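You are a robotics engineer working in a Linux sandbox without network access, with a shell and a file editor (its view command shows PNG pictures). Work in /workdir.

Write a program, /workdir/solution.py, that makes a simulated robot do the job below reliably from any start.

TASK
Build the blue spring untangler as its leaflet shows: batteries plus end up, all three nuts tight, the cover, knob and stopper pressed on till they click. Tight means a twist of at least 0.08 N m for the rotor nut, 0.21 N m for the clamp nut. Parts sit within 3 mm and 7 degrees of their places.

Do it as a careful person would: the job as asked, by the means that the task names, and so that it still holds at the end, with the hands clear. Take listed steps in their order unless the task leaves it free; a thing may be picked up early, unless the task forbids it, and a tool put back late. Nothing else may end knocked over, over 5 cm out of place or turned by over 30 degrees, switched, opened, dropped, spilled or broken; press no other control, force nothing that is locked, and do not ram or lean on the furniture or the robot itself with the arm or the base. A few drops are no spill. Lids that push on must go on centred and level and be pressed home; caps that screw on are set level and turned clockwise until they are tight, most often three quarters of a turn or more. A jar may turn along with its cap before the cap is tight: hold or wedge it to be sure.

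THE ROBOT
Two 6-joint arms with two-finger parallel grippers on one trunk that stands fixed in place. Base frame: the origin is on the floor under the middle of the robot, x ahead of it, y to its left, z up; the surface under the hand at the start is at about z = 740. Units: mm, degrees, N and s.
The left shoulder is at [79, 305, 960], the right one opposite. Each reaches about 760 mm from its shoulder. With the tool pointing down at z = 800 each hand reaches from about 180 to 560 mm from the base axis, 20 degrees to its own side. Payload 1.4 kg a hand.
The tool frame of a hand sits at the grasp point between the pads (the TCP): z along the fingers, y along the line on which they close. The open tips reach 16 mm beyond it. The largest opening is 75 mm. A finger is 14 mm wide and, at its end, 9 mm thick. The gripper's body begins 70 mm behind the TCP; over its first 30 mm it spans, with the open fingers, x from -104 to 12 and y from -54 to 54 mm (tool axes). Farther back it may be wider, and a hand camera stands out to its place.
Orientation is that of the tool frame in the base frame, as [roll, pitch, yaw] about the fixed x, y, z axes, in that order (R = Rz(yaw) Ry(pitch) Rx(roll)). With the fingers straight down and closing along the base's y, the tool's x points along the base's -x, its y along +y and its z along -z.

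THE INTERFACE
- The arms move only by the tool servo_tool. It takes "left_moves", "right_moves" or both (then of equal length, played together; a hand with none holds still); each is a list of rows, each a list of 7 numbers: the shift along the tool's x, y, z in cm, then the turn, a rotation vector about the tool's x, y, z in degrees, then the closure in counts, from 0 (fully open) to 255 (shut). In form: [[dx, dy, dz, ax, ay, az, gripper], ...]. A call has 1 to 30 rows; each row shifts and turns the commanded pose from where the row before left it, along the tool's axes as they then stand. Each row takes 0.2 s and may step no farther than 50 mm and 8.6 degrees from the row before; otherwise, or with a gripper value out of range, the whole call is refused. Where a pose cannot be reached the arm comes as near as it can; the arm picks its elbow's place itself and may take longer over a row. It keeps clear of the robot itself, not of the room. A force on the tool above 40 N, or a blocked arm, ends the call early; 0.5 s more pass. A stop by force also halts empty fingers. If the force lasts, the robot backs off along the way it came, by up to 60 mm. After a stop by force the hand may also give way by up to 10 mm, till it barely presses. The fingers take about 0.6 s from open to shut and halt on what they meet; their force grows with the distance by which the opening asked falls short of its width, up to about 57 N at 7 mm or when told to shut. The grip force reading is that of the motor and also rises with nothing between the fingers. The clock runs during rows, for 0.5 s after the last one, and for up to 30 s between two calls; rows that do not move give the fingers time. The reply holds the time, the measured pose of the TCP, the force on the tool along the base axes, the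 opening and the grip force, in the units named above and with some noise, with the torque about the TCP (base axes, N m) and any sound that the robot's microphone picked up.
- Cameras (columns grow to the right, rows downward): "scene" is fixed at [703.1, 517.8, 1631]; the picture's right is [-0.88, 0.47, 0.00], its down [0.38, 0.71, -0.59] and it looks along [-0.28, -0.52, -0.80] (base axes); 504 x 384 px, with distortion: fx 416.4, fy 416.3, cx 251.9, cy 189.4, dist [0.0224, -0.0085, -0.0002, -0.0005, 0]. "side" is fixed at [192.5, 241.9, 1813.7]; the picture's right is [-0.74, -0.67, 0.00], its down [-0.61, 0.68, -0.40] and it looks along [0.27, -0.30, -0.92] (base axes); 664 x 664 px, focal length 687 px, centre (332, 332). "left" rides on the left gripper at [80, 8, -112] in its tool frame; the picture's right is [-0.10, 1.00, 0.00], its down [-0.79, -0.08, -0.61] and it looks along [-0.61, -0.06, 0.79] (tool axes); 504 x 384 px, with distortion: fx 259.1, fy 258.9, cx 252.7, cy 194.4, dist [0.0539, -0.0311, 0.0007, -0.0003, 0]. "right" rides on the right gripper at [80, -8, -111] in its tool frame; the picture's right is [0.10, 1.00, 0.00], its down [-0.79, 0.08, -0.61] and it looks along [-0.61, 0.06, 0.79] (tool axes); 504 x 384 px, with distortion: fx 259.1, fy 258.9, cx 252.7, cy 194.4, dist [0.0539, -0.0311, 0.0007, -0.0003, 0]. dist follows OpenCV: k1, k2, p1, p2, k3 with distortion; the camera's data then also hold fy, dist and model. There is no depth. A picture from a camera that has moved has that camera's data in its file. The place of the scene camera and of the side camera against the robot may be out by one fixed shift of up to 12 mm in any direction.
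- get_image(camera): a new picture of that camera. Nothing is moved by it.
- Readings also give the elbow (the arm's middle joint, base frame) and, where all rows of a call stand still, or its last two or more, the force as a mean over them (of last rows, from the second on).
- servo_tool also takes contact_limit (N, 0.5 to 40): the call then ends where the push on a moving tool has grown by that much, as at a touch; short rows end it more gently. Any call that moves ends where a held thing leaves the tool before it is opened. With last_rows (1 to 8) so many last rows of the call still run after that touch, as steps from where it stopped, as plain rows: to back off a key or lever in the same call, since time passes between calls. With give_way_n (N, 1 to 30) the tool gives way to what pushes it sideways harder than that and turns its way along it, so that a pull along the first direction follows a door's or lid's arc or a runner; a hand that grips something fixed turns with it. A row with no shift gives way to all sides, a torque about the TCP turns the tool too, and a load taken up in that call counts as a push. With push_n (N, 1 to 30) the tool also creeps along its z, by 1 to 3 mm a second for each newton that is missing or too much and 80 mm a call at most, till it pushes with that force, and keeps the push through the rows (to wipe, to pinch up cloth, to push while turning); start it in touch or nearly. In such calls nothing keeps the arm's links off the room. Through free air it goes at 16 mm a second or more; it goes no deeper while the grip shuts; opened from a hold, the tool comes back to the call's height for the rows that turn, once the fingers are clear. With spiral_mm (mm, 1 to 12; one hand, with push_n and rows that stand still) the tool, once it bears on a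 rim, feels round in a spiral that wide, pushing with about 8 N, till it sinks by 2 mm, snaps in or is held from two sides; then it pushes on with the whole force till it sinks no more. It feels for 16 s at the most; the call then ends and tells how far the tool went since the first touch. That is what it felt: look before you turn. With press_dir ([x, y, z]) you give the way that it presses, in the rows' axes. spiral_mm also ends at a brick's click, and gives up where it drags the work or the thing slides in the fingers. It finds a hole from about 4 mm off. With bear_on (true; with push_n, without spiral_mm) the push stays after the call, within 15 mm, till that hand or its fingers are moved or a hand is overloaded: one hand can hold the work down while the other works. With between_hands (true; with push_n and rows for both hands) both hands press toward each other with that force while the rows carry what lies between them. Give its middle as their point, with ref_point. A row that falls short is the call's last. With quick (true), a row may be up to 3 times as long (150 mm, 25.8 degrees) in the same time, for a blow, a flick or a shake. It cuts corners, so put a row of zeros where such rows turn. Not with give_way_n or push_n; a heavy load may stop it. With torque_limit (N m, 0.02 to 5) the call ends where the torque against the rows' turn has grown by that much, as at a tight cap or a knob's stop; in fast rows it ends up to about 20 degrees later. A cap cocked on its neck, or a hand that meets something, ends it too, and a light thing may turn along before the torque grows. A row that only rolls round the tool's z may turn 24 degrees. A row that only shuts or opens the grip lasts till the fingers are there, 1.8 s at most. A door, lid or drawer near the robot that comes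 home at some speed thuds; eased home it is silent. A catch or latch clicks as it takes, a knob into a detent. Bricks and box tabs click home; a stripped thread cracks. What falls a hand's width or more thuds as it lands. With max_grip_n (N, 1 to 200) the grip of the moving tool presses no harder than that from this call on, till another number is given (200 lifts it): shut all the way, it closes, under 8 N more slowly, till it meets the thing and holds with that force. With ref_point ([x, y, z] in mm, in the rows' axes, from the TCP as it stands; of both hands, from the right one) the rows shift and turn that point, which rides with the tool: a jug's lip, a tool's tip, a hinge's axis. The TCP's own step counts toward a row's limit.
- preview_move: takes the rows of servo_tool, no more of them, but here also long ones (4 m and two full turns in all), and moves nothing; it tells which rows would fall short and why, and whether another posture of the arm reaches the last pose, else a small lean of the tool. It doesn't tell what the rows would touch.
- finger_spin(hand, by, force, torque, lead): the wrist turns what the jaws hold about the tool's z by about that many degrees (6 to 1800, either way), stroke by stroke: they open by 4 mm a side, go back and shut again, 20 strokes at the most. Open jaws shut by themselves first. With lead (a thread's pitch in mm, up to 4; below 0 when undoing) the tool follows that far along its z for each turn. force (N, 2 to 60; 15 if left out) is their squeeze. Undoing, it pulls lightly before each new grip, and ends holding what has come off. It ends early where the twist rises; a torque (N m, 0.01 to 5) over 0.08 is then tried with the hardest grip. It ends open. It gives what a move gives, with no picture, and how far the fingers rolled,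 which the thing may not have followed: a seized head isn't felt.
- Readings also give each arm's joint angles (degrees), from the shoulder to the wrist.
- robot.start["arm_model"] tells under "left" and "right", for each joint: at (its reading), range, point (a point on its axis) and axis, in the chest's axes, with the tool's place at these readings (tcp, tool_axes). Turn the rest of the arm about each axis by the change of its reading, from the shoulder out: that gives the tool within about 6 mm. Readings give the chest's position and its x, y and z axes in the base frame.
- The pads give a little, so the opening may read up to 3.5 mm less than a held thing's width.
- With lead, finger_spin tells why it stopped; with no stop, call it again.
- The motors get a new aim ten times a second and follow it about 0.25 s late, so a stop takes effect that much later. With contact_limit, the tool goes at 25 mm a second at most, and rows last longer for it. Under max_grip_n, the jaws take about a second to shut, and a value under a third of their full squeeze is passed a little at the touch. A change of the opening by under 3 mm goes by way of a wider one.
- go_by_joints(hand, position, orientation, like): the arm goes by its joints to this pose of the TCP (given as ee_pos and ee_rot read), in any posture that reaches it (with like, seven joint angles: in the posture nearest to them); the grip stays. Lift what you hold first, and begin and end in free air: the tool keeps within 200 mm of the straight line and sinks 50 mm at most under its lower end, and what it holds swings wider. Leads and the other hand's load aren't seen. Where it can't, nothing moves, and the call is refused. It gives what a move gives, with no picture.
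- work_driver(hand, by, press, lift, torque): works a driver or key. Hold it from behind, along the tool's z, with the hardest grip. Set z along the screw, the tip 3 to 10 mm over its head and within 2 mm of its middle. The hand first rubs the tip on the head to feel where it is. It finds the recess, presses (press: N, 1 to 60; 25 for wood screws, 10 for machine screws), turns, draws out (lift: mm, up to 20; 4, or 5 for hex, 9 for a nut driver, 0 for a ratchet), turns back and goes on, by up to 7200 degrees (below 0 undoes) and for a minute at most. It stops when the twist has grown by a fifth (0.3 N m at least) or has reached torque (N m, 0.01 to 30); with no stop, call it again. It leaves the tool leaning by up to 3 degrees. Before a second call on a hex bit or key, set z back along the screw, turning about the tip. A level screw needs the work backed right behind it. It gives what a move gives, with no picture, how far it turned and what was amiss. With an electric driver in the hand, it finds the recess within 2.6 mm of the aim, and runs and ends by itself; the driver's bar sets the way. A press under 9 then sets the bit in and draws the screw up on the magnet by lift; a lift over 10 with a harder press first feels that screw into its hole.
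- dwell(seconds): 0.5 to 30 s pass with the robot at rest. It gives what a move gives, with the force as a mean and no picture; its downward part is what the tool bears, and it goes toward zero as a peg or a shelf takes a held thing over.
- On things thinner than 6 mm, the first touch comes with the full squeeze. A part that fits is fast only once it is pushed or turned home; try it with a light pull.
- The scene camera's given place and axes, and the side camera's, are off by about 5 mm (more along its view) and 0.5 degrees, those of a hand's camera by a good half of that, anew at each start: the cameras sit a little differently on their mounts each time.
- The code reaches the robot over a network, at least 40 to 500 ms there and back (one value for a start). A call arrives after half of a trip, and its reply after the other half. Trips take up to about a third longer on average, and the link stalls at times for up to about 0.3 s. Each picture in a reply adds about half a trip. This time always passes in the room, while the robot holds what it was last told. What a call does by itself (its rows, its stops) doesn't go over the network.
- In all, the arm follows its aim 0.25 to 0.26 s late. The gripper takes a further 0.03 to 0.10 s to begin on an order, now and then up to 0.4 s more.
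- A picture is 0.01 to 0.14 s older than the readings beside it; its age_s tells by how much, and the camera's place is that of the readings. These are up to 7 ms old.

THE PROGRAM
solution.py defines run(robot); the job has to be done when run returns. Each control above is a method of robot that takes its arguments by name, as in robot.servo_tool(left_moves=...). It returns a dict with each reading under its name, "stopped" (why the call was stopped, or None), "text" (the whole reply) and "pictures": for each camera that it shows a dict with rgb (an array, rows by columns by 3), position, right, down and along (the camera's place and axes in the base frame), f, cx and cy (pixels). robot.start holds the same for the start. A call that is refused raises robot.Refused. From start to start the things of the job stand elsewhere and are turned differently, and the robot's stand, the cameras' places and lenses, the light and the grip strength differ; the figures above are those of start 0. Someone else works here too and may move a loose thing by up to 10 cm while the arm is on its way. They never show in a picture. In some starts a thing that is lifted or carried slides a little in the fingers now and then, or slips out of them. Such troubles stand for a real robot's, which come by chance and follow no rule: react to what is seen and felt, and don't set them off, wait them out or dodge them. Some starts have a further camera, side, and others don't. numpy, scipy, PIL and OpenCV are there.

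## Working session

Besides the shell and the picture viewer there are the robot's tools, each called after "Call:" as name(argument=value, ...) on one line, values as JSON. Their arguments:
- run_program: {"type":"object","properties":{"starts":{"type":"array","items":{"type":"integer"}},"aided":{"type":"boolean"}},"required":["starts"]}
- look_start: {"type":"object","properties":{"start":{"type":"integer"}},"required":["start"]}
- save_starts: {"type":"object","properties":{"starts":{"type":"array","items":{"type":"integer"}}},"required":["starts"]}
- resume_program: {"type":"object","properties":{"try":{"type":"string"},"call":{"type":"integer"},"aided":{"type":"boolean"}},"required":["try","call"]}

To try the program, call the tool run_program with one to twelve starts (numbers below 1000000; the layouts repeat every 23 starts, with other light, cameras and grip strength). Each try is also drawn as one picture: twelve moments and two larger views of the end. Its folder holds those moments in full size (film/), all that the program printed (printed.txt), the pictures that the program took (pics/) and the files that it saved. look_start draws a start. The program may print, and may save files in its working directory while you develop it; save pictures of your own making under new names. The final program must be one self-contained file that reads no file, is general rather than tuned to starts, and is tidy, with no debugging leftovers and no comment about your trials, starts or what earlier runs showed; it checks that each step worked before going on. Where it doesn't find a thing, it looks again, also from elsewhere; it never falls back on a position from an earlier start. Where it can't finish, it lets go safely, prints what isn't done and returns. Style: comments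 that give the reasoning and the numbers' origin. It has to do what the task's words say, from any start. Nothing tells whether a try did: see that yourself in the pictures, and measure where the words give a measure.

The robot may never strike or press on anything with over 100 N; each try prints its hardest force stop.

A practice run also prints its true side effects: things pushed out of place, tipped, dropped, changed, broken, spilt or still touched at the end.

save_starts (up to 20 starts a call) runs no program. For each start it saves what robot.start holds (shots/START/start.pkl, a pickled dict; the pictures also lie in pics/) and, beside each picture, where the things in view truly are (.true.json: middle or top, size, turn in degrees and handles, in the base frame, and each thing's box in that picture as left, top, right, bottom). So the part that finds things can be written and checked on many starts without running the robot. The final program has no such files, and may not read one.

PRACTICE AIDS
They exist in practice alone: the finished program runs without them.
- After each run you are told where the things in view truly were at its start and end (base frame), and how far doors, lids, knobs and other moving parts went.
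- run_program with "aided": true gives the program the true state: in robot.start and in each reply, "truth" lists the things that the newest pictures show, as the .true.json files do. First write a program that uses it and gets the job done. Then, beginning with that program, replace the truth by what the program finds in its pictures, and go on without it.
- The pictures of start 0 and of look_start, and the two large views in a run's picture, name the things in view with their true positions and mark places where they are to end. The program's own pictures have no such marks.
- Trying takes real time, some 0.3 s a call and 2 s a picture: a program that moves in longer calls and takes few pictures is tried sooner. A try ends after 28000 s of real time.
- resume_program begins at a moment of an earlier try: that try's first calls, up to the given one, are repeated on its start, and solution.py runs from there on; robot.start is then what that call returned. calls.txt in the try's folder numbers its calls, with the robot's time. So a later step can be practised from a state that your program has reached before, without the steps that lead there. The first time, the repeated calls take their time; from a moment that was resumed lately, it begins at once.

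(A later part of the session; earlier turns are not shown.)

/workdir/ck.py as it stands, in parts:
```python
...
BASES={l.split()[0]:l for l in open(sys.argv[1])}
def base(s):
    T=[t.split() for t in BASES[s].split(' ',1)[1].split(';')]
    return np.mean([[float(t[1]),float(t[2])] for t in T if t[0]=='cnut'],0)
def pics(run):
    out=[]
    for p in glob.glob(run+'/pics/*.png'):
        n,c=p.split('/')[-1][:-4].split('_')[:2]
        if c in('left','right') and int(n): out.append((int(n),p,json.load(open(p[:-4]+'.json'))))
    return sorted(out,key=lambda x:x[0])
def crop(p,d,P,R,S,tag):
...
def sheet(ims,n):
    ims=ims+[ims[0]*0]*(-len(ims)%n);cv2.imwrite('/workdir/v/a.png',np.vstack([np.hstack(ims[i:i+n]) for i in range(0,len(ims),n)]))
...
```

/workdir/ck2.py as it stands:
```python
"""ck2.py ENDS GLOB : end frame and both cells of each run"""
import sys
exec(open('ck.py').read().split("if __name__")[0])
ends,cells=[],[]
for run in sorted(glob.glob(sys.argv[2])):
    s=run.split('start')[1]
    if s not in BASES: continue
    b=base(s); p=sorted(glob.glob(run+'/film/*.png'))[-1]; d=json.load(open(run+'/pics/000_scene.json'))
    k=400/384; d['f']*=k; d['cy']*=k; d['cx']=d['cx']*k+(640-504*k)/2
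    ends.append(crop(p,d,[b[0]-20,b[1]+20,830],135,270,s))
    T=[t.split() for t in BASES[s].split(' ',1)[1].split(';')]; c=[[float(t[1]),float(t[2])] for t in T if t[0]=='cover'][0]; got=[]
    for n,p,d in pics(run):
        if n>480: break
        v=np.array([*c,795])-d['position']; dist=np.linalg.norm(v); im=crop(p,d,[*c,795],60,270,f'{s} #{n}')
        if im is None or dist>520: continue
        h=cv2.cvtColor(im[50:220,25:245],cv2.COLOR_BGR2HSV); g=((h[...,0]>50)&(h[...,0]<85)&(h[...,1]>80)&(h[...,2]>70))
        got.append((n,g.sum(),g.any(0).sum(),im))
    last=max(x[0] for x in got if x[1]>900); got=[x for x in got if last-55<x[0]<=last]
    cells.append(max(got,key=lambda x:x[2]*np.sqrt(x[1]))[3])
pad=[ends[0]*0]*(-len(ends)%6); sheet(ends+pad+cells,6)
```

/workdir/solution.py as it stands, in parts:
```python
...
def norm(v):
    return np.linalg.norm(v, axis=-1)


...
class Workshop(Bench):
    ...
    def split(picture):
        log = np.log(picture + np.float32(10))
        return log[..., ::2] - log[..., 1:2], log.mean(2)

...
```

View /workdir/v/a.png

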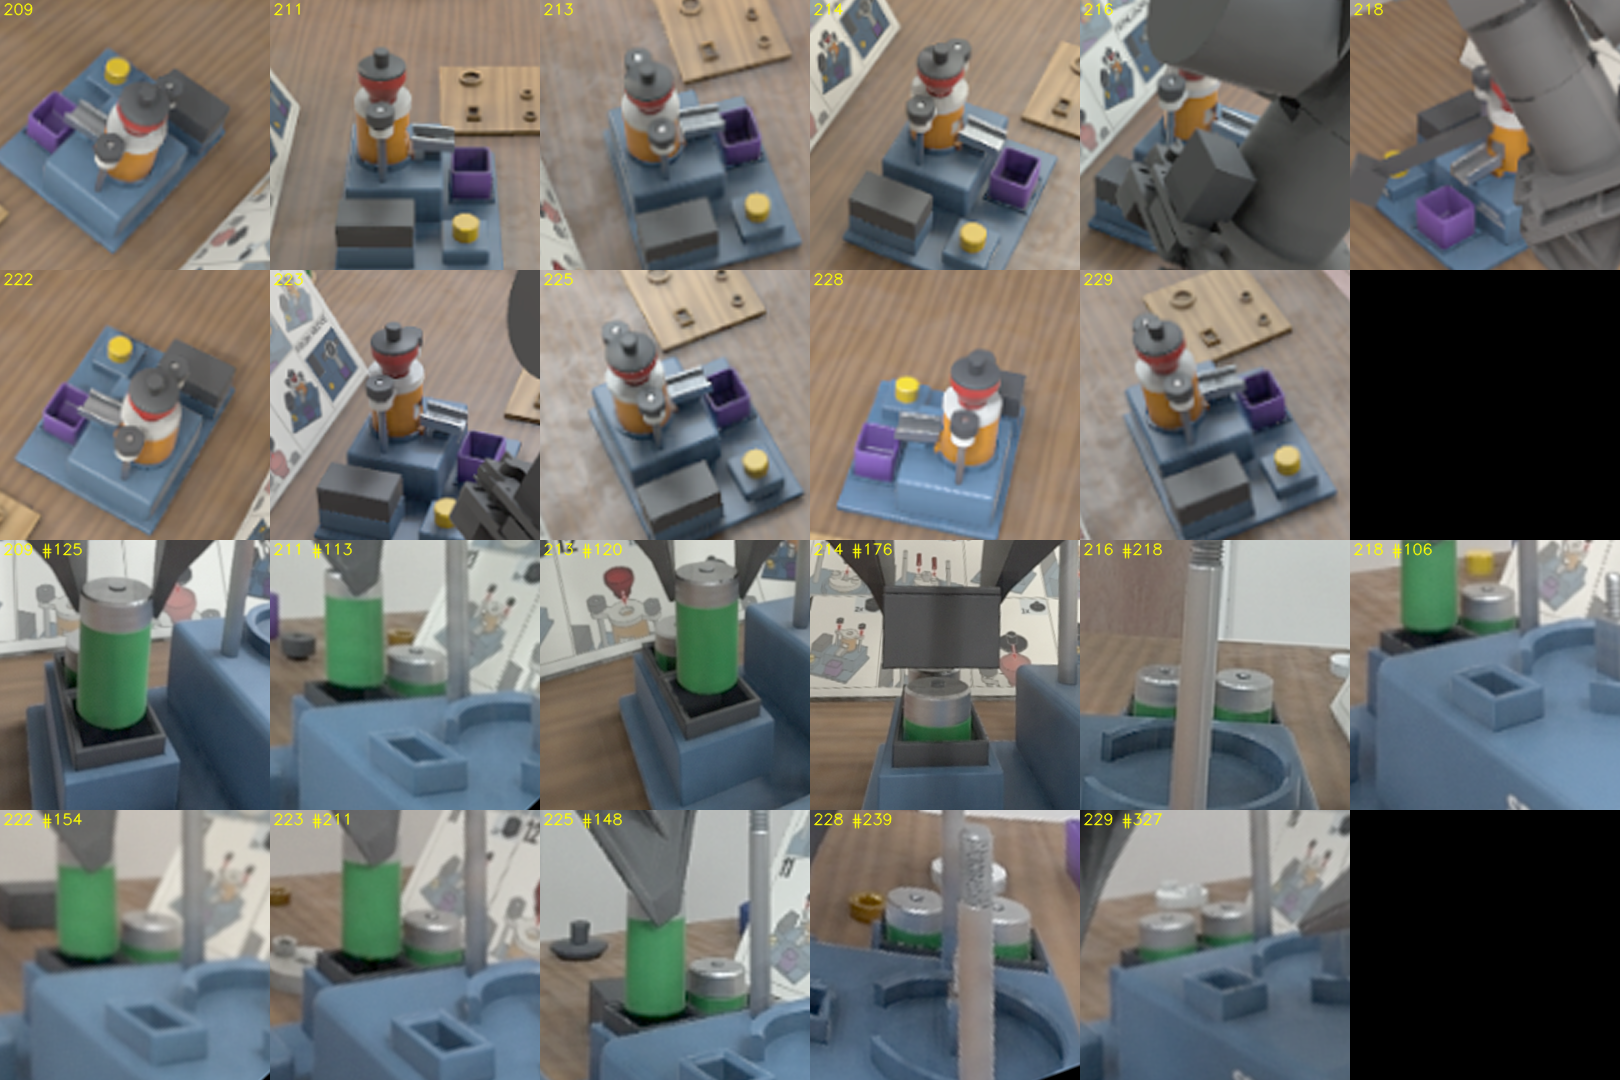

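Call:
run_program(starts=[220,226,230,231,232,233,234,235,236,237,238], aided=false)

```text
start 220: the program ran to its end; ended at 2656 s after 1045 calls; force stops 0; side effects: none; picture: runs/029_start220/film.png
truly, at the start (base frame, mm): battery cell middle [569.0, 392.0, 765.0], turned -174.0 degrees; beater peg middle [522.0, -62.0, 765.0], turned 111.0 degrees; battery cell middle [545.0, 251.0, 765.0], turned -17.0 degrees; beater peg middle [596.0, -154.0, 756.0], turned 59.0 degrees; spacer ring middle [653.0, 371.0, 745.0], turned -65.0 degrees; beater rotor middle [385.0, 346.0, 748.0], turned -109.0 degrees; untangler drum middle [526.0, -169.0, 770.0], turned -72.0 degrees; outlet chute middle [306.0, 200.0, 754.0], turned 34.0 degrees; spring cup middle [604.0, 294.0, 759.0], turned -170.0 degrees; drum plate middle [551.0, -67.0, 744.0], turned 4.0 degrees; feed hopper middle [439.0, -260.0, 761.0], turned -64.0 degrees; battery cover middle [425.0, 260.0, 754.0], turned -21.0 degrees; speed knob middle [489.0, 415.0, 749.0], turned 33.0 degrees; rotor nut middle [419.0, -53.0, 758.0], turned 130.0 degrees; clamp nut middle [344.0, 412.0, 748.0], turned -180.0 degrees; clamp nut middle [340.0, 6.0, 748.0], turned 23.0 degrees
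truly, at the end (base frame, mm): battery cell middle [523.0, 157.0, 775.0], turned 157.0 degrees; beater peg middle [534.0, 71.0, 831.0], turned 161.0 degrees; battery cell middle [556.0, 157.0, 775.0], turned -105.0 degrees; beater peg middle [534.0, 39.0, 831.0], turned 131.0 degrees; spacer ring middle [534.0, 55.0, 801.0], turned -77.0 degrees; beater rotor middle [534.0, 55.0, 814.0], turned 90.0 degrees; untangler drum middle [531.0, 54.0, 826.0], turned -90.0 degrees; outlet chute middle [484.0, 55.0, 810.0], turned -90.0 degrees; spring cup middle [445.0, 55.0, 769.0], turned 90.0 degrees; drum plate middle [534.0, 55.0, 860.0], turned 89.0 degrees; feed hopper middle [534.0, 55.0, 878.0], turned 15.0 degrees; battery cover middle [540.0, 157.0, 790.0], turned -91.0 degrees; speed knob middle [454.0, 149.0, 777.0], turned 51.0 degrees; rotor nut middle [535.0, 55.0, 824.0], turned 170.0 degrees; clamp nut middle [534.0, 10.0, 873.0], turned 151.0 degrees; clamp nut middle [535.0, 100.0, 873.0], turned -2.0 degrees
The battery is in its place.
The battery is in its place.
The speed knob has clicked home.
The battery cover has clicked home.
The spacer is in its place.
The rotor is in its place.
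The rotor nut is tight: 0.12 N m or more.
The rotor nut is in its place.
The peg is in its place.
The peg is in its place.
The cup is in its place.
The drum is in its place.
The chute is in its place.
The plate is in its place.
The clamp nut is in its place.
The clamp nut is tight: 0.27 N m or more.
The clamp nut is in its place.
The clamp nut is tight: 0.28 N m or more.
The hopper is in its place.
The stopper has clicked home.
The untangler is built.

start 226: the program ran to its end; ended at 3155 s after 1146 calls; force stops 0; side effects: none; picture: runs/029_start226/film.png
truly, at the start (base frame, mm): battery cell middle [519.0, 159.0, 765.0], turned -132.0 degrees; beater peg middle [622.0, -231.0, 756.0], turned 27.0 degrees; battery cell middle [664.0, 259.0, 765.0], turned 117.0 degrees; beater peg middle [415.0, -345.0, 756.0], turned -44.0 degrees; spacer ring middle [386.0, 300.0, 745.0], turned 115.0 degrees; beater rotor middle [493.0, 262.0, 748.0], turned -83.0 degrees; untangler drum middle [547.0, -274.0, 770.0], turned -177.0 degrees; outlet chute middle [446.0, -413.0, 754.0], turned -150.0 degrees; spring cup middle [316.0, 206.0, 759.0], turned 76.0 degrees; drum plate middle [588.0, -181.0, 744.0], turned -6.0 degrees; feed hopper middle [671.0, -297.0, 761.0], turned 21.0 degrees; battery cover middle [601.0, 205.0, 754.0], turned -91.0 degrees; speed knob middle [580.0, 316.0, 749.0], turned 49.0 degrees; rotor nut middle [455.0, -334.0, 749.0], turned 4.0 degrees; clamp nut middle [323.0, 32.0, 748.0], turned 40.0 degrees; clamp nut middle [354.0, -57.0, 748.0], turned 157.0 degrees
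truly, at the end (base frame, mm): battery cell middle [556.0, 57.0, 775.0], turned -164.0 degrees; beater peg middle [534.0, -29.0, 831.0], turned 100.0 degrees; battery cell middle [524.0, 56.0, 775.0], turned 98.0 degrees; beater peg middle [534.0, -61.0, 831.0], turned -43.0 degrees; spacer ring middle [534.0, -45.0, 801.0], turned -173.0 degrees; beater rotor middle [534.0, -45.0, 814.0], turned -90.0 degrees; untangler drum middle [532.0, -44.0, 826.0], turned -91.0 degrees; outlet chute middle [484.0, -45.0, 810.0], turned -90.0 degrees; spring cup middle [445.0, -46.0, 769.0], turned 90.0 degrees; drum plate middle [534.0, -45.0, 860.0], turned 90.0 degrees; feed hopper middle [534.0, -45.0, 878.0], turned 59.0 degrees; battery cover middle [540.0, 56.0, 790.0], turned -91.0 degrees; speed knob middle [454.0, 49.0, 777.0], turned 19.0 degrees; rotor nut middle [534.0, -45.0, 824.0], turned 14.0 degrees; clamp nut middle [535.0, 0.0, 873.0], turned 22.0 degrees; clamp nut middle [534.0, -90.0, 873.0], turned 109.0 degrees
The battery is in its place.
The battery is in its place.
The speed knob has clicked home.
The battery cover has clicked home.
The spacer is in its place.
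The rotor is in its place.
The rotor nut is tight: 0.15 N m or more.
The rotor nut is in its place.
The peg is in its place.
The peg is in its place.
The cup is in its place.
The drum is in its place.
The chute is in its place.
The plate is in its place.
The clamp nut is in its place.
The clamp nut is tight: 0.26 N m or more.
The clamp nut is in its place.
The clamp nut is tight: 0.28 N m or more.
The hopper is in its place.
The stopper has clicked home.
The untangler is built.

start 230: the program ran to its end; ended at 2980 s after 1077 calls; force stops 0; side effects: none; picture: runs/029_start230/film.png
truly, at the start (base frame, mm): battery cell middle [569.0, 79.0, 765.0], turned -48.0 degrees; beater peg middle [530.0, -442.0, 756.0], turned 145.0 degrees; battery cell middle [513.0, 144.0, 765.0], turned 168.0 degrees; beater peg middle [587.0, -424.0, 756.0], turned 83.0 degrees; spacer ring middle [508.0, 216.0, 745.0], turned 103.0 degrees; beater rotor middle [367.0, 182.0, 748.0], turned 138.0 degrees; untangler drum middle [467.0, -480.0, 770.0], turned 150.0 degrees; outlet chute middle [296.0, -284.0, 754.0], turned -169.0 degrees; spring cup middle [431.0, 55.0, 759.0], turned 11.0 degrees; drum plate middle [555.0, -278.0, 744.0], turned -2.0 degrees; feed hopper middle [530.0, -334.0, 761.0], turned -129.0 degrees; battery cover middle [675.0, 185.0, 754.0], turned -142.0 degrees; speed knob middle [331.0, 103.0, 749.0], turned 79.0 degrees; rotor nut middle [723.0, -454.0, 749.0], turned -96.0 degrees; clamp nut middle [363.0, -127.0, 748.0], turned 13.0 degrees; clamp nut middle [275.0, -137.0, 748.0], turned 101.0 degrees
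truly, at the end (base frame, mm): battery cell middle [556.0, -43.0, 775.0], turned -78.0 degrees; beater peg middle [535.0, -161.0, 831.0], turned -113.0 degrees; battery cell middle [523.0, -43.0, 775.0], turned 164.0 degrees; beater peg middle [534.0, -129.0, 831.0], turned 178.0 degrees; spacer ring middle [534.0, -145.0, 801.0], turned 75.0 degrees; beater rotor middle [535.0, -145.0, 814.0], turned 89.0 degrees; untangler drum middle [533.0, -145.0, 826.0], turned -92.0 degrees; outlet chute middle [484.0, -145.0, 810.0], turned -90.0 degrees; spring cup middle [445.0, -146.0, 769.0], turned -90.0 degrees; drum plate middle [534.0, -145.0, 860.0], turned -90.0 degrees; feed hopper middle [534.0, -145.0, 878.0], turned -100.0 degrees; battery cover middle [540.0, -43.0, 790.0], turned -90.0 degrees; speed knob middle [454.0, -51.0, 777.0], turned 90.0 degrees; rotor nut middle [535.0, -145.0, 824.0], turned -90.0 degrees; clamp nut middle [535.0, -100.0, 873.0], turned -15.0 degrees; clamp nut middle [534.0, -190.0, 873.0], turned 123.0 degrees
The battery is in its place.
The battery is in its place.
The speed knob has clicked home.
The battery cover has clicked home.
The spacer is in its place.
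The rotor is in its place.
The rotor nut is tight: 0.15 N m or more.
The rotor nut is in its place.
The peg is in its place.
The peg is in its place.
The cup is in its place.
The drum is in its place.
The chute is in its place.
The plate is in its place.
The clamp nut is in its place.
The clamp nut is tight: 0.25 N m or more.
The clamp nut is in its place.
The clamp nut is tight: 0.24 N m or more.
The hopper is in its place.
The stopper has clicked home.
The untangler is built.

start 231: the program ran to its end; ended at 3058 s after 1218 calls; force stops 0; side effects: none; picture: runs/029_start231/film.png
truly, at the start (base frame, mm): battery cell middle [487.0, 227.0, 765.0], turned 127.0 degrees; beater peg middle [663.0, -68.0, 756.0], turned 144.0 degrees; battery cell middle [407.0, 226.0, 765.0], turned -92.0 degrees; beater peg middle [443.0, 20.0, 756.0], turned 110.0 degrees; spacer ring middle [405.0, -132.0, 745.0], turned -99.0 degrees; beater rotor middle [604.0, 262.0, 748.0], turned -137.0 degrees; untangler drum middle [617.0, -226.0, 770.0], turned 175.0 degrees; outlet chute middle [446.0, -453.0, 754.0], turned 86.0 degrees; spring cup middle [525.0, 160.0, 759.0], turned -172.0 degrees; drum plate middle [566.0, -423.0, 744.0], turned 103.0 degrees; feed hopper middle [350.0, -221.0, 761.0], turned 7.0 degrees; battery cover middle [619.0, 125.0, 754.0], turned -99.0 degrees; speed knob middle [647.0, 199.0, 749.0], turned -171.0 degrees; rotor nut middle [448.0, -226.0, 758.0], turned 57.0 degrees; clamp nut middle [362.0, 56.0, 748.0], turned 14.0 degrees; clamp nut middle [379.0, -70.0, 748.0], turned 157.0 degrees
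truly, at the end (base frame, mm): battery cell middle [573.0, 15.0, 775.0], turned 86.0 degrees; beater peg middle [556.0, -103.0, 831.0], turned 80.0 degrees; battery cell middle [540.0, 14.0, 775.0], turned -142.0 degrees; beater peg middle [554.0, -71.0, 831.0], turned 157.0 degrees; spacer ring middle [555.0, -88.0, 801.0], turned -100.0 degrees; beater rotor middle [555.0, -87.0, 814.0], turned 92.0 degrees; untangler drum middle [554.0, -87.0, 826.0], turned -88.0 degrees; outlet chute middle [505.0, -89.0, 810.0], turned -88.0 degrees; spring cup middle [465.0, -91.0, 769.0], turned -88.0 degrees; drum plate middle [555.0, -88.0, 860.0], turned -88.0 degrees; feed hopper middle [555.0, -88.0, 878.0], turned -49.0 degrees; battery cover middle [557.0, 15.0, 790.0], turned -87.0 degrees; speed knob middle [471.0, 4.0, 777.0], turned 169.0 degrees; clamp nut middle [557.0, -132.0, 873.0], turned -78.0 degrees; clamp nut middle [554.0, -42.0, 873.0], turned 137.0 degrees; hopper stopper middle [555.0, -88.0, 906.0], turned 88.0 degrees
The battery is in its place.
The battery is in its place.
The speed knob has clicked home.
The battery cover has clicked home.
The spacer is in its place.
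The rotor is in its place.
The rotor nut is tight: 0.14 N m or more.
The rotor nut is in its place.
The peg is in its place.
The peg is in its place.
The cup is in its place.
The drum is in its place.
The chute is in its place.
The plate is in its place.
The clamp nut is in its place.
The clamp nut is tight: 0.27 N m or more.
The clamp nut is in its place.
The clamp nut is tight: 0.29 N m or more.
The hopper is in its place.
The stopper has clicked home.
The untangler is built.

start 232: the program ran to its end; ended at 2795 s after 1085 calls; force stops 0; side effects: none; picture: runs/029_start232/film.png
truly, at the start (base frame, mm): battery cell middle [561.0, 133.0, 765.0], turned -85.0 degrees; beater peg middle [571.0, -413.0, 756.0], turned 75.0 degrees; battery cell middle [313.0, 110.0, 765.0], turned -9.0 degrees; beater peg middle [293.0, -452.0, 756.0], turned 176.0 degrees; spacer ring middle [368.0, -124.0, 745.0], turned -18.0 degrees; beater rotor middle [621.0, 231.0, 748.0], turned -85.0 degrees; untangler drum middle [709.0, -426.0, 770.0], turned -72.0 degrees; outlet chute middle [421.0, 51.0, 754.0], turned -68.0 degrees; spring cup middle [423.0, 153.0, 759.0], turned 35.0 degrees; drum plate middle [571.0, -289.0, 744.0], turned 89.0 degrees; feed hopper middle [326.0, -206.0, 761.0], turned 90.0 degrees; battery cover middle [562.0, 39.0, 754.0], turned -85.0 degrees; speed knob middle [302.0, -3.0, 749.0], turned -138.0 degrees; rotor nut middle [432.0, -458.0, 749.0], turned -135.0 degrees; clamp nut middle [365.0, 73.0, 748.0], turned -91.0 degrees; clamp nut middle [375.0, -5.0, 748.0], turned -35.0 degrees
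truly, at the end (base frame, mm): battery cell middle [556.0, -43.0, 775.0], turned -113.0 degrees; beater peg middle [534.0, -129.0, 831.0], turned 166.0 degrees; battery cell middle [523.0, -44.0, 775.0], turned -93.0 degrees; beater peg middle [534.0, -161.0, 831.0], turned 20.0 degrees; spacer ring middle [533.0, -145.0, 801.0], turned 43.0 degrees; beater rotor middle [534.0, -145.0, 814.0], turned -90.0 degrees; untangler drum middle [531.0, -145.0, 826.0], turned -90.0 degrees; outlet chute middle [484.0, -145.0, 810.0], turned -90.0 degrees; spring cup middle [444.0, -146.0, 769.0], turned 90.0 degrees; drum plate middle [535.0, -145.0, 860.0], turned 89.0 degrees; feed hopper middle [534.0, -145.0, 878.0], turned 9.0 degrees; battery cover middle [540.0, -43.0, 790.0], turned -91.0 degrees; speed knob middle [454.0, -51.0, 777.0], turned -126.0 degrees; clamp nut middle [535.0, -100.0, 873.0], turned -115.0 degrees; clamp nut middle [534.0, -190.0, 873.0], turned -81.0 degrees; hopper stopper middle [534.0, -145.0, 906.0], turned -131.0 degrees
The battery is in its place.
The battery is in its place.
The speed knob has clicked home.
The battery cover has clicked home.
The spacer is in its place.
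The rotor is in its place.
The rotor nut is tight: 0.11 N m or more.
The rotor nut is in its place.
The peg is in its place.
The peg is in its place.
The cup is in its place.
The drum is in its place.
The chute is in its place.
The plate is in its place.
The clamp nut is in its place.
The clamp nut is tight: 0.25 N m or more.
The clamp nut is in its place.
The clamp nut is tight: 0.29 N m or more.
The hopper is in its place.
The stopper has clicked home.
The untangler is built.

start 233: the program ran to its end; ended at 3232 s after 1312 calls; force stops 0; side effects: none; picture: runs/029_start233/film.png
truly, at the start (base frame, mm): battery cell middle [565.0, 294.0, 765.0], turned 125.0 degrees; beater peg middle [368.0, 89.0, 756.0], turned -174.0 degrees; battery cell middle [727.0, 306.0, 765.0], turned 84.0 degrees; beater peg middle [337.0, -291.0, 756.0], turned 64.0 degrees; spacer ring middle [516.0, 213.0, 745.0], turned -5.0 degrees; beater rotor middle [524.0, 360.0, 748.0], turned 55.0 degrees; untangler drum middle [593.0, -128.0, 770.0], turned -175.0 degrees; outlet chute middle [291.0, -201.0, 754.0], turned 135.0 degrees; spring cup middle [460.0, 181.0, 759.0], turned 94.0 degrees; drum plate middle [558.0, -242.0, 744.0], turned -97.0 degrees; feed hopper middle [535.0, -342.0, 761.0], turned 91.0 degrees; battery cover middle [606.0, 201.0, 754.0], turned -38.0 degrees; speed knob middle [677.0, 328.0, 749.0], turned -163.0 degrees; rotor nut middle [346.0, -63.0, 749.0], turned -29.0 degrees; clamp nut middle [626.0, -9.0, 748.0], turned 67.0 degrees; clamp nut middle [313.0, 182.0, 748.0], turned -68.0 degrees
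truly, at the end (base frame, mm): battery cell middle [518.0, 110.0, 775.0], turned 46.0 degrees; beater peg middle [508.0, -10.0, 831.0], turned 169.0 degrees; battery cell middle [485.0, 106.0, 775.0], turned 93.0 degrees; beater peg middle [505.0, 22.0, 831.0], turned -120.0 degrees; spacer ring middle [506.0, 6.0, 801.0], turned -10.0 degrees; beater rotor middle [506.0, 6.0, 814.0], turned 96.0 degrees; untangler drum middle [504.0, 6.0, 826.0], turned -84.0 degrees; outlet chute middle [456.0, 1.0, 810.0], turned -84.0 degrees; spring cup middle [417.0, -3.0, 769.0], turned 96.0 degrees; drum plate middle [506.0, 7.0, 860.0], turned -84.0 degrees; feed hopper middle [507.0, 7.0, 878.0], turned 129.0 degrees; battery cover middle [501.0, 108.0, 790.0], turned -85.0 degrees; speed knob middle [416.0, 92.0, 777.0], turned -177.0 degrees; rotor nut middle [507.0, 7.0, 824.0], turned 29.0 degrees; clamp nut middle [502.0, 51.0, 873.0], turned 60.0 degrees; clamp nut middle [511.0, -38.0, 873.0], turned -137.0 degrees
Setback: the left arm was stopped: stopped in row 5 (left hand): the arm was blocked; the commanded pose is now the measured one
The battery is in its place.
The battery is in its place.
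The speed knob has clicked home.
The battery cover has clicked home.
The spacer is in its place.
The rotor is in its place.
The rotor nut is tight: 0.09 N m or more.
The rotor nut is in its place.
The peg is in its place.
The peg is in its place.
The cup is in its place.
The drum is in its place.
The chute is in its place.
The plate is in its place.
The clamp nut is in its place.
The clamp nut is tight: 0.25 N m or more.
The clamp nut is in its place.
The clamp nut is tight: 0.28 N m or more.
The hopper is in its place.
The stopper has clicked home.
The untangler is built.

start 234: the program ran to its end; ended at 2974 s after 1064 calls; force stops 0; side effects: none; picture: runs/029_start234/film.png
truly, at the start (base frame, mm): battery cell middle [442.0, 278.0, 765.0], turned 30.0 degrees; beater peg middle [634.0, -251.0, 756.0], turned 61.0 degrees; battery cell middle [569.0, 259.0, 765.0], turned 178.0 degrees; beater peg middle [602.0, -128.0, 765.0], turned 125.0 degrees; spacer ring middle [687.0, 367.0, 745.0], turned -161.0 degrees; beater rotor middle [343.0, 339.0, 748.0], turned -66.0 degrees; untangler drum middle [548.0, -226.0, 770.0], turned 60.0 degrees; outlet chute middle [292.0, -145.0, 754.0], turned -170.0 degrees; spring cup middle [569.0, 421.0, 759.0], turned -164.0 degrees; drum plate middle [566.0, -128.0, 744.0], turned 13.0 degrees; feed hopper middle [377.0, -266.0, 761.0], turned -91.0 degrees; battery cover middle [336.0, 52.0, 754.0], turned -177.0 degrees; speed knob middle [366.0, 203.0, 749.0], turned 169.0 degrees; rotor nut middle [355.0, 142.0, 749.0], turned 177.0 degrees; clamp nut middle [585.0, 350.0, 748.0], turned -103.0 degrees; clamp nut middle [301.0, -78.0, 748.0], turned -129.0 degrees
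truly, at the end (base frame, mm): battery cell middle [523.0, 157.0, 775.0], turned 10.0 degrees; beater peg middle [534.0, 71.0, 831.0], turned 137.0 degrees; battery cell middle [556.0, 157.0, 775.0], turned 128.0 degrees; beater peg middle [534.0, 39.0, 831.0], turned 96.0 degrees; spacer ring middle [534.0, 55.0, 801.0], turned -167.0 degrees; beater rotor middle [534.0, 55.0, 814.0], turned -90.0 degrees; untangler drum middle [532.0, 56.0, 826.0], turned -91.0 degrees; outlet chute middle [484.0, 55.0, 810.0], turned -90.0 degrees; spring cup middle [444.0, 55.0, 769.0], turned -90.0 degrees; drum plate middle [534.0, 55.0, 860.0], turned 90.0 degrees; feed hopper middle [534.0, 55.0, 878.0], turned 9.0 degrees; battery cover middle [540.0, 157.0, 790.0], turned -91.0 degrees; speed knob middle [454.0, 149.0, 777.0], turned -144.0 degrees; rotor nut middle [535.0, 55.0, 824.0], turned 155.0 degrees; clamp nut middle [535.0, 100.0, 873.0], turned -152.0 degrees; clamp nut middle [534.0, 10.0, 873.0], turned -158.0 degrees
The battery is in its place.
The battery is in its place.
The speed knob has clicked home.
The battery cover has clicked home.
The spacer is in its place.
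The rotor is in its place.
The rotor nut is tight: 0.13 N m or more.
The rotor nut is in its place.
The peg is in its place.
The peg is in its place.
The cup is in its place.
The drum is in its place.
The chute is in its place.
The plate is in its place.
The clamp nut is in its place.
The clamp nut is tight: 0.25 N m or more.
The clamp nut is in its place.
The clamp nut is tight: 0.25 N m or more.
The hopper is in its place.
The stopper has clicked home.
The untangler is built.

start 235: the program ran to its end; ended at 3407 s after 1287 calls; force stops 0; side effects: none; picture: runs/029_start235/film.png
truly, at the start (base frame, mm): battery cell middle [452.0, 262.0, 765.0], turned -110.0 degrees; beater peg middle [683.0, -276.0, 744.0], turned 147.0 degrees; battery cell middle [630.0, 332.0, 765.0], turned -33.0 degrees; beater peg middle [551.0, -245.0, 756.0], turned -118.0 degrees; spacer ring middle [707.0, 393.0, 745.0], turned 136.0 degrees; beater rotor middle [375.0, 277.0, 748.0], turned -179.0 degrees; untangler drum middle [511.0, -302.0, 770.0], turned -164.0 degrees; outlet chute middle [601.0, -143.0, 754.0], turned -119.0 degrees; spring cup middle [515.0, 313.0, 759.0], turned 118.0 degrees; drum plate middle [668.0, -235.0, 744.0], turned 146.0 degrees; feed hopper middle [515.0, -235.0, 757.0], turned -2.0 degrees; battery cover middle [624.0, 256.0, 754.0], turned -165.0 degrees; speed knob middle [403.0, 188.0, 749.0], turned -48.0 degrees; rotor nut middle [405.0, 105.0, 749.0], turned 147.0 degrees; clamp nut middle [347.0, 79.0, 748.0], turned 155.0 degrees; clamp nut middle [390.0, 14.0, 748.0], turned 20.0 degrees
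truly, at the end (base frame, mm): battery cell middle [606.0, 156.0, 775.0], turned -157.0 degrees; beater peg middle [584.0, 39.0, 831.0], turned -171.0 degrees; battery cell middle [574.0, 157.0, 775.0], turned -57.0 degrees; beater peg middle [584.0, 70.0, 831.0], turned 0.0 degrees; spacer ring middle [585.0, 55.0, 801.0], turned 123.0 degrees; beater rotor middle [584.0, 55.0, 814.0], turned -90.0 degrees; untangler drum middle [583.0, 55.0, 826.0], turned -90.0 degrees; outlet chute middle [534.0, 55.0, 810.0], turned -90.0 degrees; spring cup middle [495.0, 54.0, 769.0], turned 90.0 degrees; drum plate middle [584.0, 55.0, 860.0], turned -90.0 degrees; feed hopper middle [584.0, 55.0, 878.0], turned 89.0 degrees; battery cover middle [590.0, 157.0, 790.0], turned -91.0 degrees; speed knob middle [504.0, 149.0, 777.0], turned -1.0 degrees; rotor nut middle [585.0, 55.0, 824.0], turned 175.0 degrees; clamp nut middle [585.0, 10.0, 873.0], turned 77.0 degrees; clamp nut middle [585.0, 100.0, 873.0], turned 12.0 degrees
The battery is in its place.
The battery is in its place.
The speed knob has clicked home.
The battery cover has clicked home.
The spacer is in its place.
The rotor is in its place.
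The rotor nut is tight: 0.16 N m or more.
The rotor nut is in its place.
Setback: the peg does not sit right
The peg is in its place.
The peg is in its place.
The cup is in its place.
The drum is in its place.
The chute is in its place.
The plate is in its place.
The clamp nut is in its place.
The clamp nut is tight: 0.29 N m or more.
The clamp nut is in its place.
The clamp nut is tight: 0.25 N m or more.
The hopper is in its place.
The stopper has clicked home.
The untangler is built.

start 236: the program ran to its end; ended at 2881 s after 1094 calls; force stops 0; side effects: none; picture: runs/029_start236/film.png
truly, at the start (base frame, mm): battery cell middle [516.0, 422.0, 765.0], turned -54.0 degrees; beater peg middle [447.0, -36.0, 756.0], turned 15.0 degrees; battery cell middle [503.0, 243.0, 765.0], turned -78.0 degrees; beater peg middle [390.0, 100.0, 756.0], turned -45.0 degrees; spacer ring middle [328.0, 301.0, 745.0], turned 125.0 degrees; beater rotor middle [713.0, 370.0, 748.0], turned 178.0 degrees; untangler drum middle [448.0, -247.0, 770.0], turned 69.0 degrees; outlet chute middle [302.0, -246.0, 754.0], turned -151.0 degrees; spring cup middle [424.0, 329.0, 759.0], turned 3.0 degrees; drum plate middle [691.0, -281.0, 744.0], turned -98.0 degrees; feed hopper middle [548.0, -89.0, 761.0], turned -98.0 degrees; battery cover middle [345.0, 178.0, 754.0], turned -122.0 degrees; speed knob middle [304.0, -28.0, 749.0], turned -147.0 degrees; rotor nut middle [676.0, -177.0, 749.0], turned 169.0 degrees; clamp nut middle [556.0, 260.0, 748.0], turned 75.0 degrees; clamp nut middle [359.0, 3.0, 748.0], turned -88.0 degrees
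truly, at the end (base frame, mm): battery cell middle [523.0, 158.0, 775.0], turned -91.0 degrees; battery cell middle [556.0, 157.0, 775.0], turned -160.0 degrees; beater peg middle [534.0, 39.0, 831.0], turned -14.0 degrees; beater rotor middle [534.0, 55.0, 814.0], turned 90.0 degrees; untangler drum middle [533.0, 54.0, 826.0], turned -90.0 degrees; outlet chute middle [484.0, 55.0, 810.0], turned -90.0 degrees; spring cup middle [445.0, 55.0, 769.0], turned -90.0 degrees; drum plate middle [535.0, 55.0, 860.0], turned -91.0 degrees; feed hopper middle [535.0, 55.0, 878.0], turned -82.0 degrees; battery cover middle [540.0, 157.0, 790.0], turned -91.0 degrees; speed knob middle [454.0, 149.0, 777.0], turned -56.0 degrees; rotor nut middle [535.0, 55.0, 824.0], turned 137.0 degrees; clamp nut middle [535.0, 10.0, 873.0], turned 0.0 degrees; clamp nut middle [535.0, 100.0, 873.0], turned -120.0 degrees; hopper stopper middle [535.0, 55.0, 906.0], turned 62.0 degrees; thumb nut middle [355.0, -500.0, 748.0], turned -90.0 degrees
The battery is in its place.
The battery is in its place.
The speed knob has clicked home.
The battery cover has clicked home.
The spacer is in its place.
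The rotor is in its place.
The rotor nut is tight: 0.18 N m or more.
The rotor nut is in its place.
Setback: out of reach
The peg is in its place.
The peg is in its place.
The cup is in its place.
The drum is in its place.
The chute is in its place.
The plate is in its place.
The clamp nut is in its place.
The clamp nut is tight: 0.25 N m or more.
The clamp nut is in its place.
The clamp nut is tight: 0.30 N m or more.
The hopper is in its place.
The stopper has clicked home.
The untangler is built.

start 237: the program ran to its end; ended at 3074 s after 1120 calls; force stops 0; side effects: none; picture: runs/029_start237/film.png
truly, at the start (base frame, mm): battery cell middle [673.0, 392.0, 765.0], turned 40.0 degrees; beater peg middle [280.0, 181.0, 756.0], turned 2.0 degrees; battery cell middle [558.0, 231.0, 765.0], turned -170.0 degrees; beater peg middle [587.0, -91.0, 756.0], turned 158.0 degrees; spacer ring middle [355.0, 330.0, 745.0], turned -20.0 degrees; beater rotor middle [449.0, 296.0, 748.0], turned 84.0 degrees; untangler drum middle [652.0, -199.0, 770.0], turned 113.0 degrees; outlet chute middle [313.0, -3.0, 754.0], turned 106.0 degrees; spring cup middle [587.0, 318.0, 759.0], turned -33.0 degrees; drum plate middle [541.0, -215.0, 744.0], turned -94.0 degrees; feed hopper middle [377.0, -260.0, 761.0], turned -176.0 degrees; battery cover middle [463.0, 385.0, 754.0], turned -136.0 degrees; speed knob middle [625.0, 86.0, 749.0], turned 146.0 degrees; rotor nut middle [308.0, 46.0, 749.0], turned 36.0 degrees; clamp nut middle [362.0, 212.0, 748.0], turned 104.0 degrees; clamp nut middle [328.0, 159.0, 748.0], turned -15.0 degrees
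truly, at the end (base frame, mm): battery cell middle [523.0, 157.0, 775.0], turned 19.0 degrees; beater peg middle [534.0, 71.0, 831.0], turned -65.0 degrees; battery cell middle [557.0, 157.0, 775.0], turned 149.0 degrees; beater peg middle [535.0, 39.0, 831.0], turned 155.0 degrees; spacer ring middle [535.0, 56.0, 801.0], turned -100.0 degrees; beater rotor middle [535.0, 55.0, 814.0], turned 90.0 degrees; untangler drum middle [532.0, 56.0, 826.0], turned -90.0 degrees; outlet chute middle [484.0, 55.0, 810.0], turned -90.0 degrees; spring cup middle [445.0, 55.0, 769.0], turned -90.0 degrees; drum plate middle [535.0, 55.0, 860.0], turned -90.0 degrees; feed hopper middle [535.0, 55.0, 878.0], turned -151.0 degrees; battery cover middle [540.0, 157.0, 790.0], turned -91.0 degrees; speed knob middle [454.0, 149.0, 777.0], turned -148.0 degrees; rotor nut middle [535.0, 55.0, 824.0], turned 112.0 degrees; clamp nut middle [535.0, 100.0, 873.0], turned 25.0 degrees; clamp nut middle [535.0, 10.0, 873.0], turned -92.0 degrees
The battery is in its place.
The battery is in its place.
The speed knob has clicked home.
The battery cover has clicked home.
The spacer is in its place.
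The rotor is in its place.
The rotor nut is tight: 0.10 N m or more.
The rotor nut is in its place.
The peg is in its place.
The peg is in its place.
The cup is in its place.
Setback: the drum is not where it was
The drum is in its place.
The chute is in its place.
The plate is in its place.
The clamp nut is in its place.
The clamp nut is tight: 0.25 N m or more.
The clamp nut is in its place.
The clamp nut is tight: 0.27 N m or more.
The hopper is in its place.
The stopper has clicked home.
The untangler is built.

start 238: the program ran to its end; ended at 2700 s after 1046 calls; force stops 0; side effects: none; picture: runs/029_start238/film.png
truly, at the start (base frame, mm): battery cell middle [520.0, 176.0, 765.0], turned -67.0 degrees; beater peg middle [339.0, -342.0, 756.0], turned -53.0 degrees; battery cell middle [591.0, 128.0, 765.0], turned 170.0 degrees; beater peg middle [559.0, -246.0, 756.0], turned -94.0 degrees; spacer ring middle [415.0, 247.0, 745.0], turned 156.0 degrees; beater rotor middle [469.0, 309.0, 748.0], turned 75.0 degrees; untangler drum middle [545.0, -323.0, 770.0], turned -49.0 degrees; outlet chute middle [330.0, -29.0, 754.0], turned 53.0 degrees; spring cup middle [357.0, 259.0, 759.0], turned -82.0 degrees; drum plate middle [559.0, -164.0, 744.0], turned 2.0 degrees; feed hopper middle [468.0, -407.0, 761.0], turned -105.0 degrees; battery cover middle [602.0, 216.0, 754.0], turned -158.0 degrees; speed knob middle [674.0, 257.0, 749.0], turned 172.0 degrees; rotor nut middle [613.0, -91.0, 749.0], turned 61.0 degrees; clamp nut middle [296.0, -126.0, 748.0], turned 124.0 degrees; clamp nut middle [367.0, 143.0, 748.0], turned 15.0 degrees
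truly, at the end (base frame, mm): battery cell middle [556.0, 56.0, 775.0], turned -99.0 degrees; beater peg middle [535.0, -61.0, 831.0], turned -147.0 degrees; battery cell middle [523.0, 57.0, 775.0], turned 169.0 degrees; beater peg middle [534.0, -30.0, 831.0], turned -23.0 degrees; spacer ring middle [534.0, -46.0, 801.0], turned -111.0 degrees; beater rotor middle [534.0, -45.0, 814.0], turned 91.0 degrees; untangler drum middle [532.0, -46.0, 826.0], turned -90.0 degrees; outlet chute middle [484.0, -45.0, 810.0], turned -90.0 degrees; spring cup middle [445.0, -45.0, 769.0], turned -90.0 degrees; drum plate middle [534.0, -45.0, 860.0], turned 90.0 degrees; feed hopper middle [533.0, -46.0, 878.0], turned -60.0 degrees; battery cover middle [540.0, 57.0, 790.0], turned -90.0 degrees; speed knob middle [454.0, 49.0, 777.0], turned 174.0 degrees; rotor nut middle [534.0, -45.0, 824.0], turned 0.0 degrees; clamp nut middle [534.0, -90.0, 873.0], turned 5.0 degrees; clamp nut middle [535.0, 0.0, 873.0], turned -18.0 degrees
The battery is in its place.
The battery is in its place.
The speed knob has clicked home.
The battery cover has clicked home.
The spacer is in its place.
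The rotor is in its place.
The rotor nut is tight: 0.09 N m or more.
The rotor nut is in its place.
The peg is in its place.
The peg is in its place.
The cup is in its place.
The drum is in its place.
The chute is in its place.
The plate is in its place.
The clamp nut is in its place.
The clamp nut is tight: 0.25 N m or more.
The clamp nut is in its place.
The clamp nut is tight: 0.26 N m or more.
The hopper is in its place.
The stopper has clicked home.
The untangler is built.
```

```bash
cd /workdir && cmp solution.py runs/029_start238/solution.py && echo same file && cat > ends29.txt <<'EOF'
220 cell 523 157 775 0;peg 534 71 831 0;cell 556 157 775 0;peg 534 39 831 0;spacer 534 55 801 0;rotor 534 55 814 90;drum 531 54 826 -90;chute 484 55 810 -90;cup 445 55 769 90;plate 534 55 860 89;hopper 534 55 878 0;cover 540 157 790 -91;knob 454 149 777 0;rnut 535 55 824 0;cnut 534 10 873 0;cnut 535 100 873 0
226 cell 556 57 775 0;peg 534 -29 831 0;cell 524 56 775 0;peg 534 -61 831 0;spacer 534 -45 801 0;rotor 534 -45 814 -90;drum 532 -44 826 -91;chute 484 -45 810 -90;cup 445 -46 769 90;plate 534 -45 860 90;hopper 534 -45 878 0;cover 540 56 790 -91;knob 454 49 777 0;rnut 534 -45 824 0;cnut 535 0 873 0;cnut 534 -90 873 0
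230 cell 556 -43 775 0;peg 535 -161 831 0;cell 523 -43 775 0;peg 534 -129 831 0;spacer 534 -145 801 0;rotor 535 -145 814 89;drum 533 -145 826 -92;chute 484 -145 810 -90;cup 445 -146 769 -90;plate 534 -145 860 -90;hopper 534 -145 878 0;cover 540 -43 790 -90;knob 454 -51 777 0;rnut 535 -145 824 0;cnut 535 -100 873 0;cnut 534 -190 873 0
231 cell 573 15 775 0;peg 556 -103 831 0;cell 540 14 775 0;peg 554 -71 831 0;spacer 555 -88 801 0;rotor 555 -87 814 92;drum 554 -87 826 -88;chute 505 -89 810 -88;cup 465 -91 769 -88;plate 555 -88 860 -88;hopper 555 -88 878 0;cover 557 15 790 -87;knob 471 4 777 0;cnut 557 -132 873 0;cnut 554 -42 873 0;stopper 555 -88 906 0
232 cell 556 -43 775 0;peg 534 -129 831 0;cell 523 -44 775 0;peg 534 -161 831 0;spacer 533 -145 801 0;rotor 534 -145 814 -90;drum 531 -145 826 -90;chute 484 -145 810 -90;cup 444 -146 769 90;plate 535 -145 860 89;hopper 534 -145 878 0;cover 540 -43 790 -91;knob 454 -51 777 0;cnut 535 -100 873 0;cnut 534 -190 873 0;stopper 534 -145 906 0
233 cell 518 110 775 0;peg 508 -10 831 0;cell 485 106 775 0;peg 505 22 831 0;spacer 506 6 801 0;rotor 506 6 814 96;drum 504 6 826 -84;chute 456 1 810 -84;cup 417 -3 769 96;plate 506 7 860 -84;hopper 507 7 878 0;cover 501 108 790 -85;knob 416 92 777 0;rnut 507 7 824 0;cnut 502 51 873 0;cnut 511 -38 873 0
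234 cell 523 157 775 0;peg 534 71 831 0;cell 556 157 775 0;peg 534 39 831 0;spacer 534 55 801 0;rotor 534 55 814 -90;drum 532 56 826 -91;chute 484 55 810 -90;cup 444 55 769 -90;plate 534 55 860 90;hopper 534 55 878 0;cover 540 157 790 -91;knob 454 149 777 0;rnut 535 55 824 0;cnut 535 100 873 0;cnut 534 10 873 0
235 cell 606 156 775 0;peg 584 39 831 0;cell 574 157 775 0;peg 584 70 831 0;spacer 585 55 801 0;rotor 584 55 814 -90;drum 583 55 826 -90;chute 534 55 810 -90;cup 495 54 769 90;plate 584 55 860 -90;hopper 584 55 878 0;cover 590 157 790 -91;knob 504 149 777 0;rnut 585 55 824 0;cnut 585 10 873 0;cnut 585 100 873 0
236 cell 523 158 775 0;cell 556 157 775 0;peg 534 39 831 0;rotor 534 55 814 90;drum 533 54 826 -90;chute 484 55 810 -90;cup 445 55 769 -90;plate 535 55 860 -91;hopper 535 55 878 0;cover 540 157 790 -91;knob 454 149 777 0;rnut 535 55 824 0;cnut 535 10 873 0;cnut 535 100 873 0;stopper 535 55 906 0
237 cell 523 157 775 0;peg 534 71 831 0;cell 557 157 775 0;peg 535 39 831 0;spacer 535 56 801 0;rotor 535 55 814 90;drum 532 56 826 -90;chute 484 55 810 -90;cup 445 55 769 -90;plate 535 55 860 -90;hopper 535 55 878 0;cover 540 157 790 -91;knob 454 149 777 0;rnut 535 55 824 0;cnut 535 100 873 0;cnut 535 10 873 0
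238 cell 556 56 775 0;peg 535 -61 831 0;cell 523 57 775 0;peg 534 -30 831 0;spacer 534 -46 801 0;rotor 534 -45 814 91;drum 532 -46 826 -90;chute 484 -45 810 -90;cup 445 -45 769 -90;plate 534 -45 860 90;hopper 533 -46 878 0;cover 540 57 790 -90;knob 454 49 777 0;rnut 534 -45 824 0;cnut 534 -90 873 0;cnut 535 0 873 0
EOF
python3 ends.py ends29.txt; python3 ck2.py ends29.txt 'runs/029_start*'; cp v/a.png v/b.png
python3 - <<'EOF'
import sys; sys.argv=['x','ends29.txt']
exec(open('ck.py').read().split("if __name__")[0])
ims=[]
for run in sorted(glob.glob('runs/029_start*'))+['runs/028_start222']:
    s=run.split('start')[1]; b=base(s) if s in BASES else np.array([535,55]); got=[]
    for n,p,d in pics(run):
        if not 400<n<1100: continue
        dist=np.linalg.norm(np.array([*b,825])-d['position']); im=crop(p,d,[*b,822],48,300,f'{s} #{n}')
        if im is None or dist>400: continue
        h=cv2.cvtColor(im[40:260,40:260],cv2.COLOR_BGR2HSV); red=(((h[...,0]<6)|(h[...,0]>172))&(h[...,1]>110)).sum(); org=((h[...,0]>11)&(h[...,0]<24)&(h[...,1]>150)).sum()
        if org>6000 and got: break
        if red>1200: got.append((n,red,im))
    got=[g for g in got if g[0]>got[-1][0]-50]
    ims.append(max(got,key=lambda g:g[1])[2] if got else np.zeros((300,300,3),'uint8'))
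sheet(ims,6)
EOF
```

```text
same file
220 base [534.5  55. ] yaw -0.3 worst xy 1.8 drum  worst z 0.0  worst turn 0.7 plate  unlisted ['stopper']
226 base [534.5 -45. ] yaw -0.3 worst xy 1.5 cup  worst z 0.0  worst turn 0.7 drum  unlisted ['stopper']
230 base [ 534.5 -145. ] yaw -0.3 worst xy 1.5 cup  worst z 0.0  worst turn 1.7 drum  unlisted ['stopper']
231 base [555.5 -87. ] yaw 2.1 worst xy 1.1 stopper  worst z 0.0  worst turn 0.9 cover  unlisted ['rnut']
232 base [ 534.5 -145. ] yaw -0.3 worst xy 1.5 cup  worst z 0.0  worst turn 0.7 plate  unlisted ['rnut']
233 base [506.5   6.5] yaw 5.9 worst xy 0.9 knob  worst z 0.0  worst turn 0.9 cover  unlisted ['stopper']
234 base [534.5  55. ] yaw -0.3 worst xy 1.1 drum  worst z 0.0  worst turn 0.7 drum  unlisted ['stopper']
235 base [585.  55.] yaw 0.1 worst xy 1.4 peg  worst z 0.0  worst turn 1.1 cover  unlisted ['stopper']
236 base [535.  55.] yaw 0.1 worst xy 1.1 cell  worst z 0.0  worst turn 1.1 plate  unlisted ['peg', 'spacer']
237 base [535.  55.] yaw 0.1 worst xy 1.4 drum  worst z 0.0  worst turn 1.1 cover  unlisted ['stopper']
238 base [534.5 -45. ] yaw -0.3 worst xy 1.8 hopper  worst z 0.0  worst turn 1.3 rotor  unlisted ['stopper']
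```

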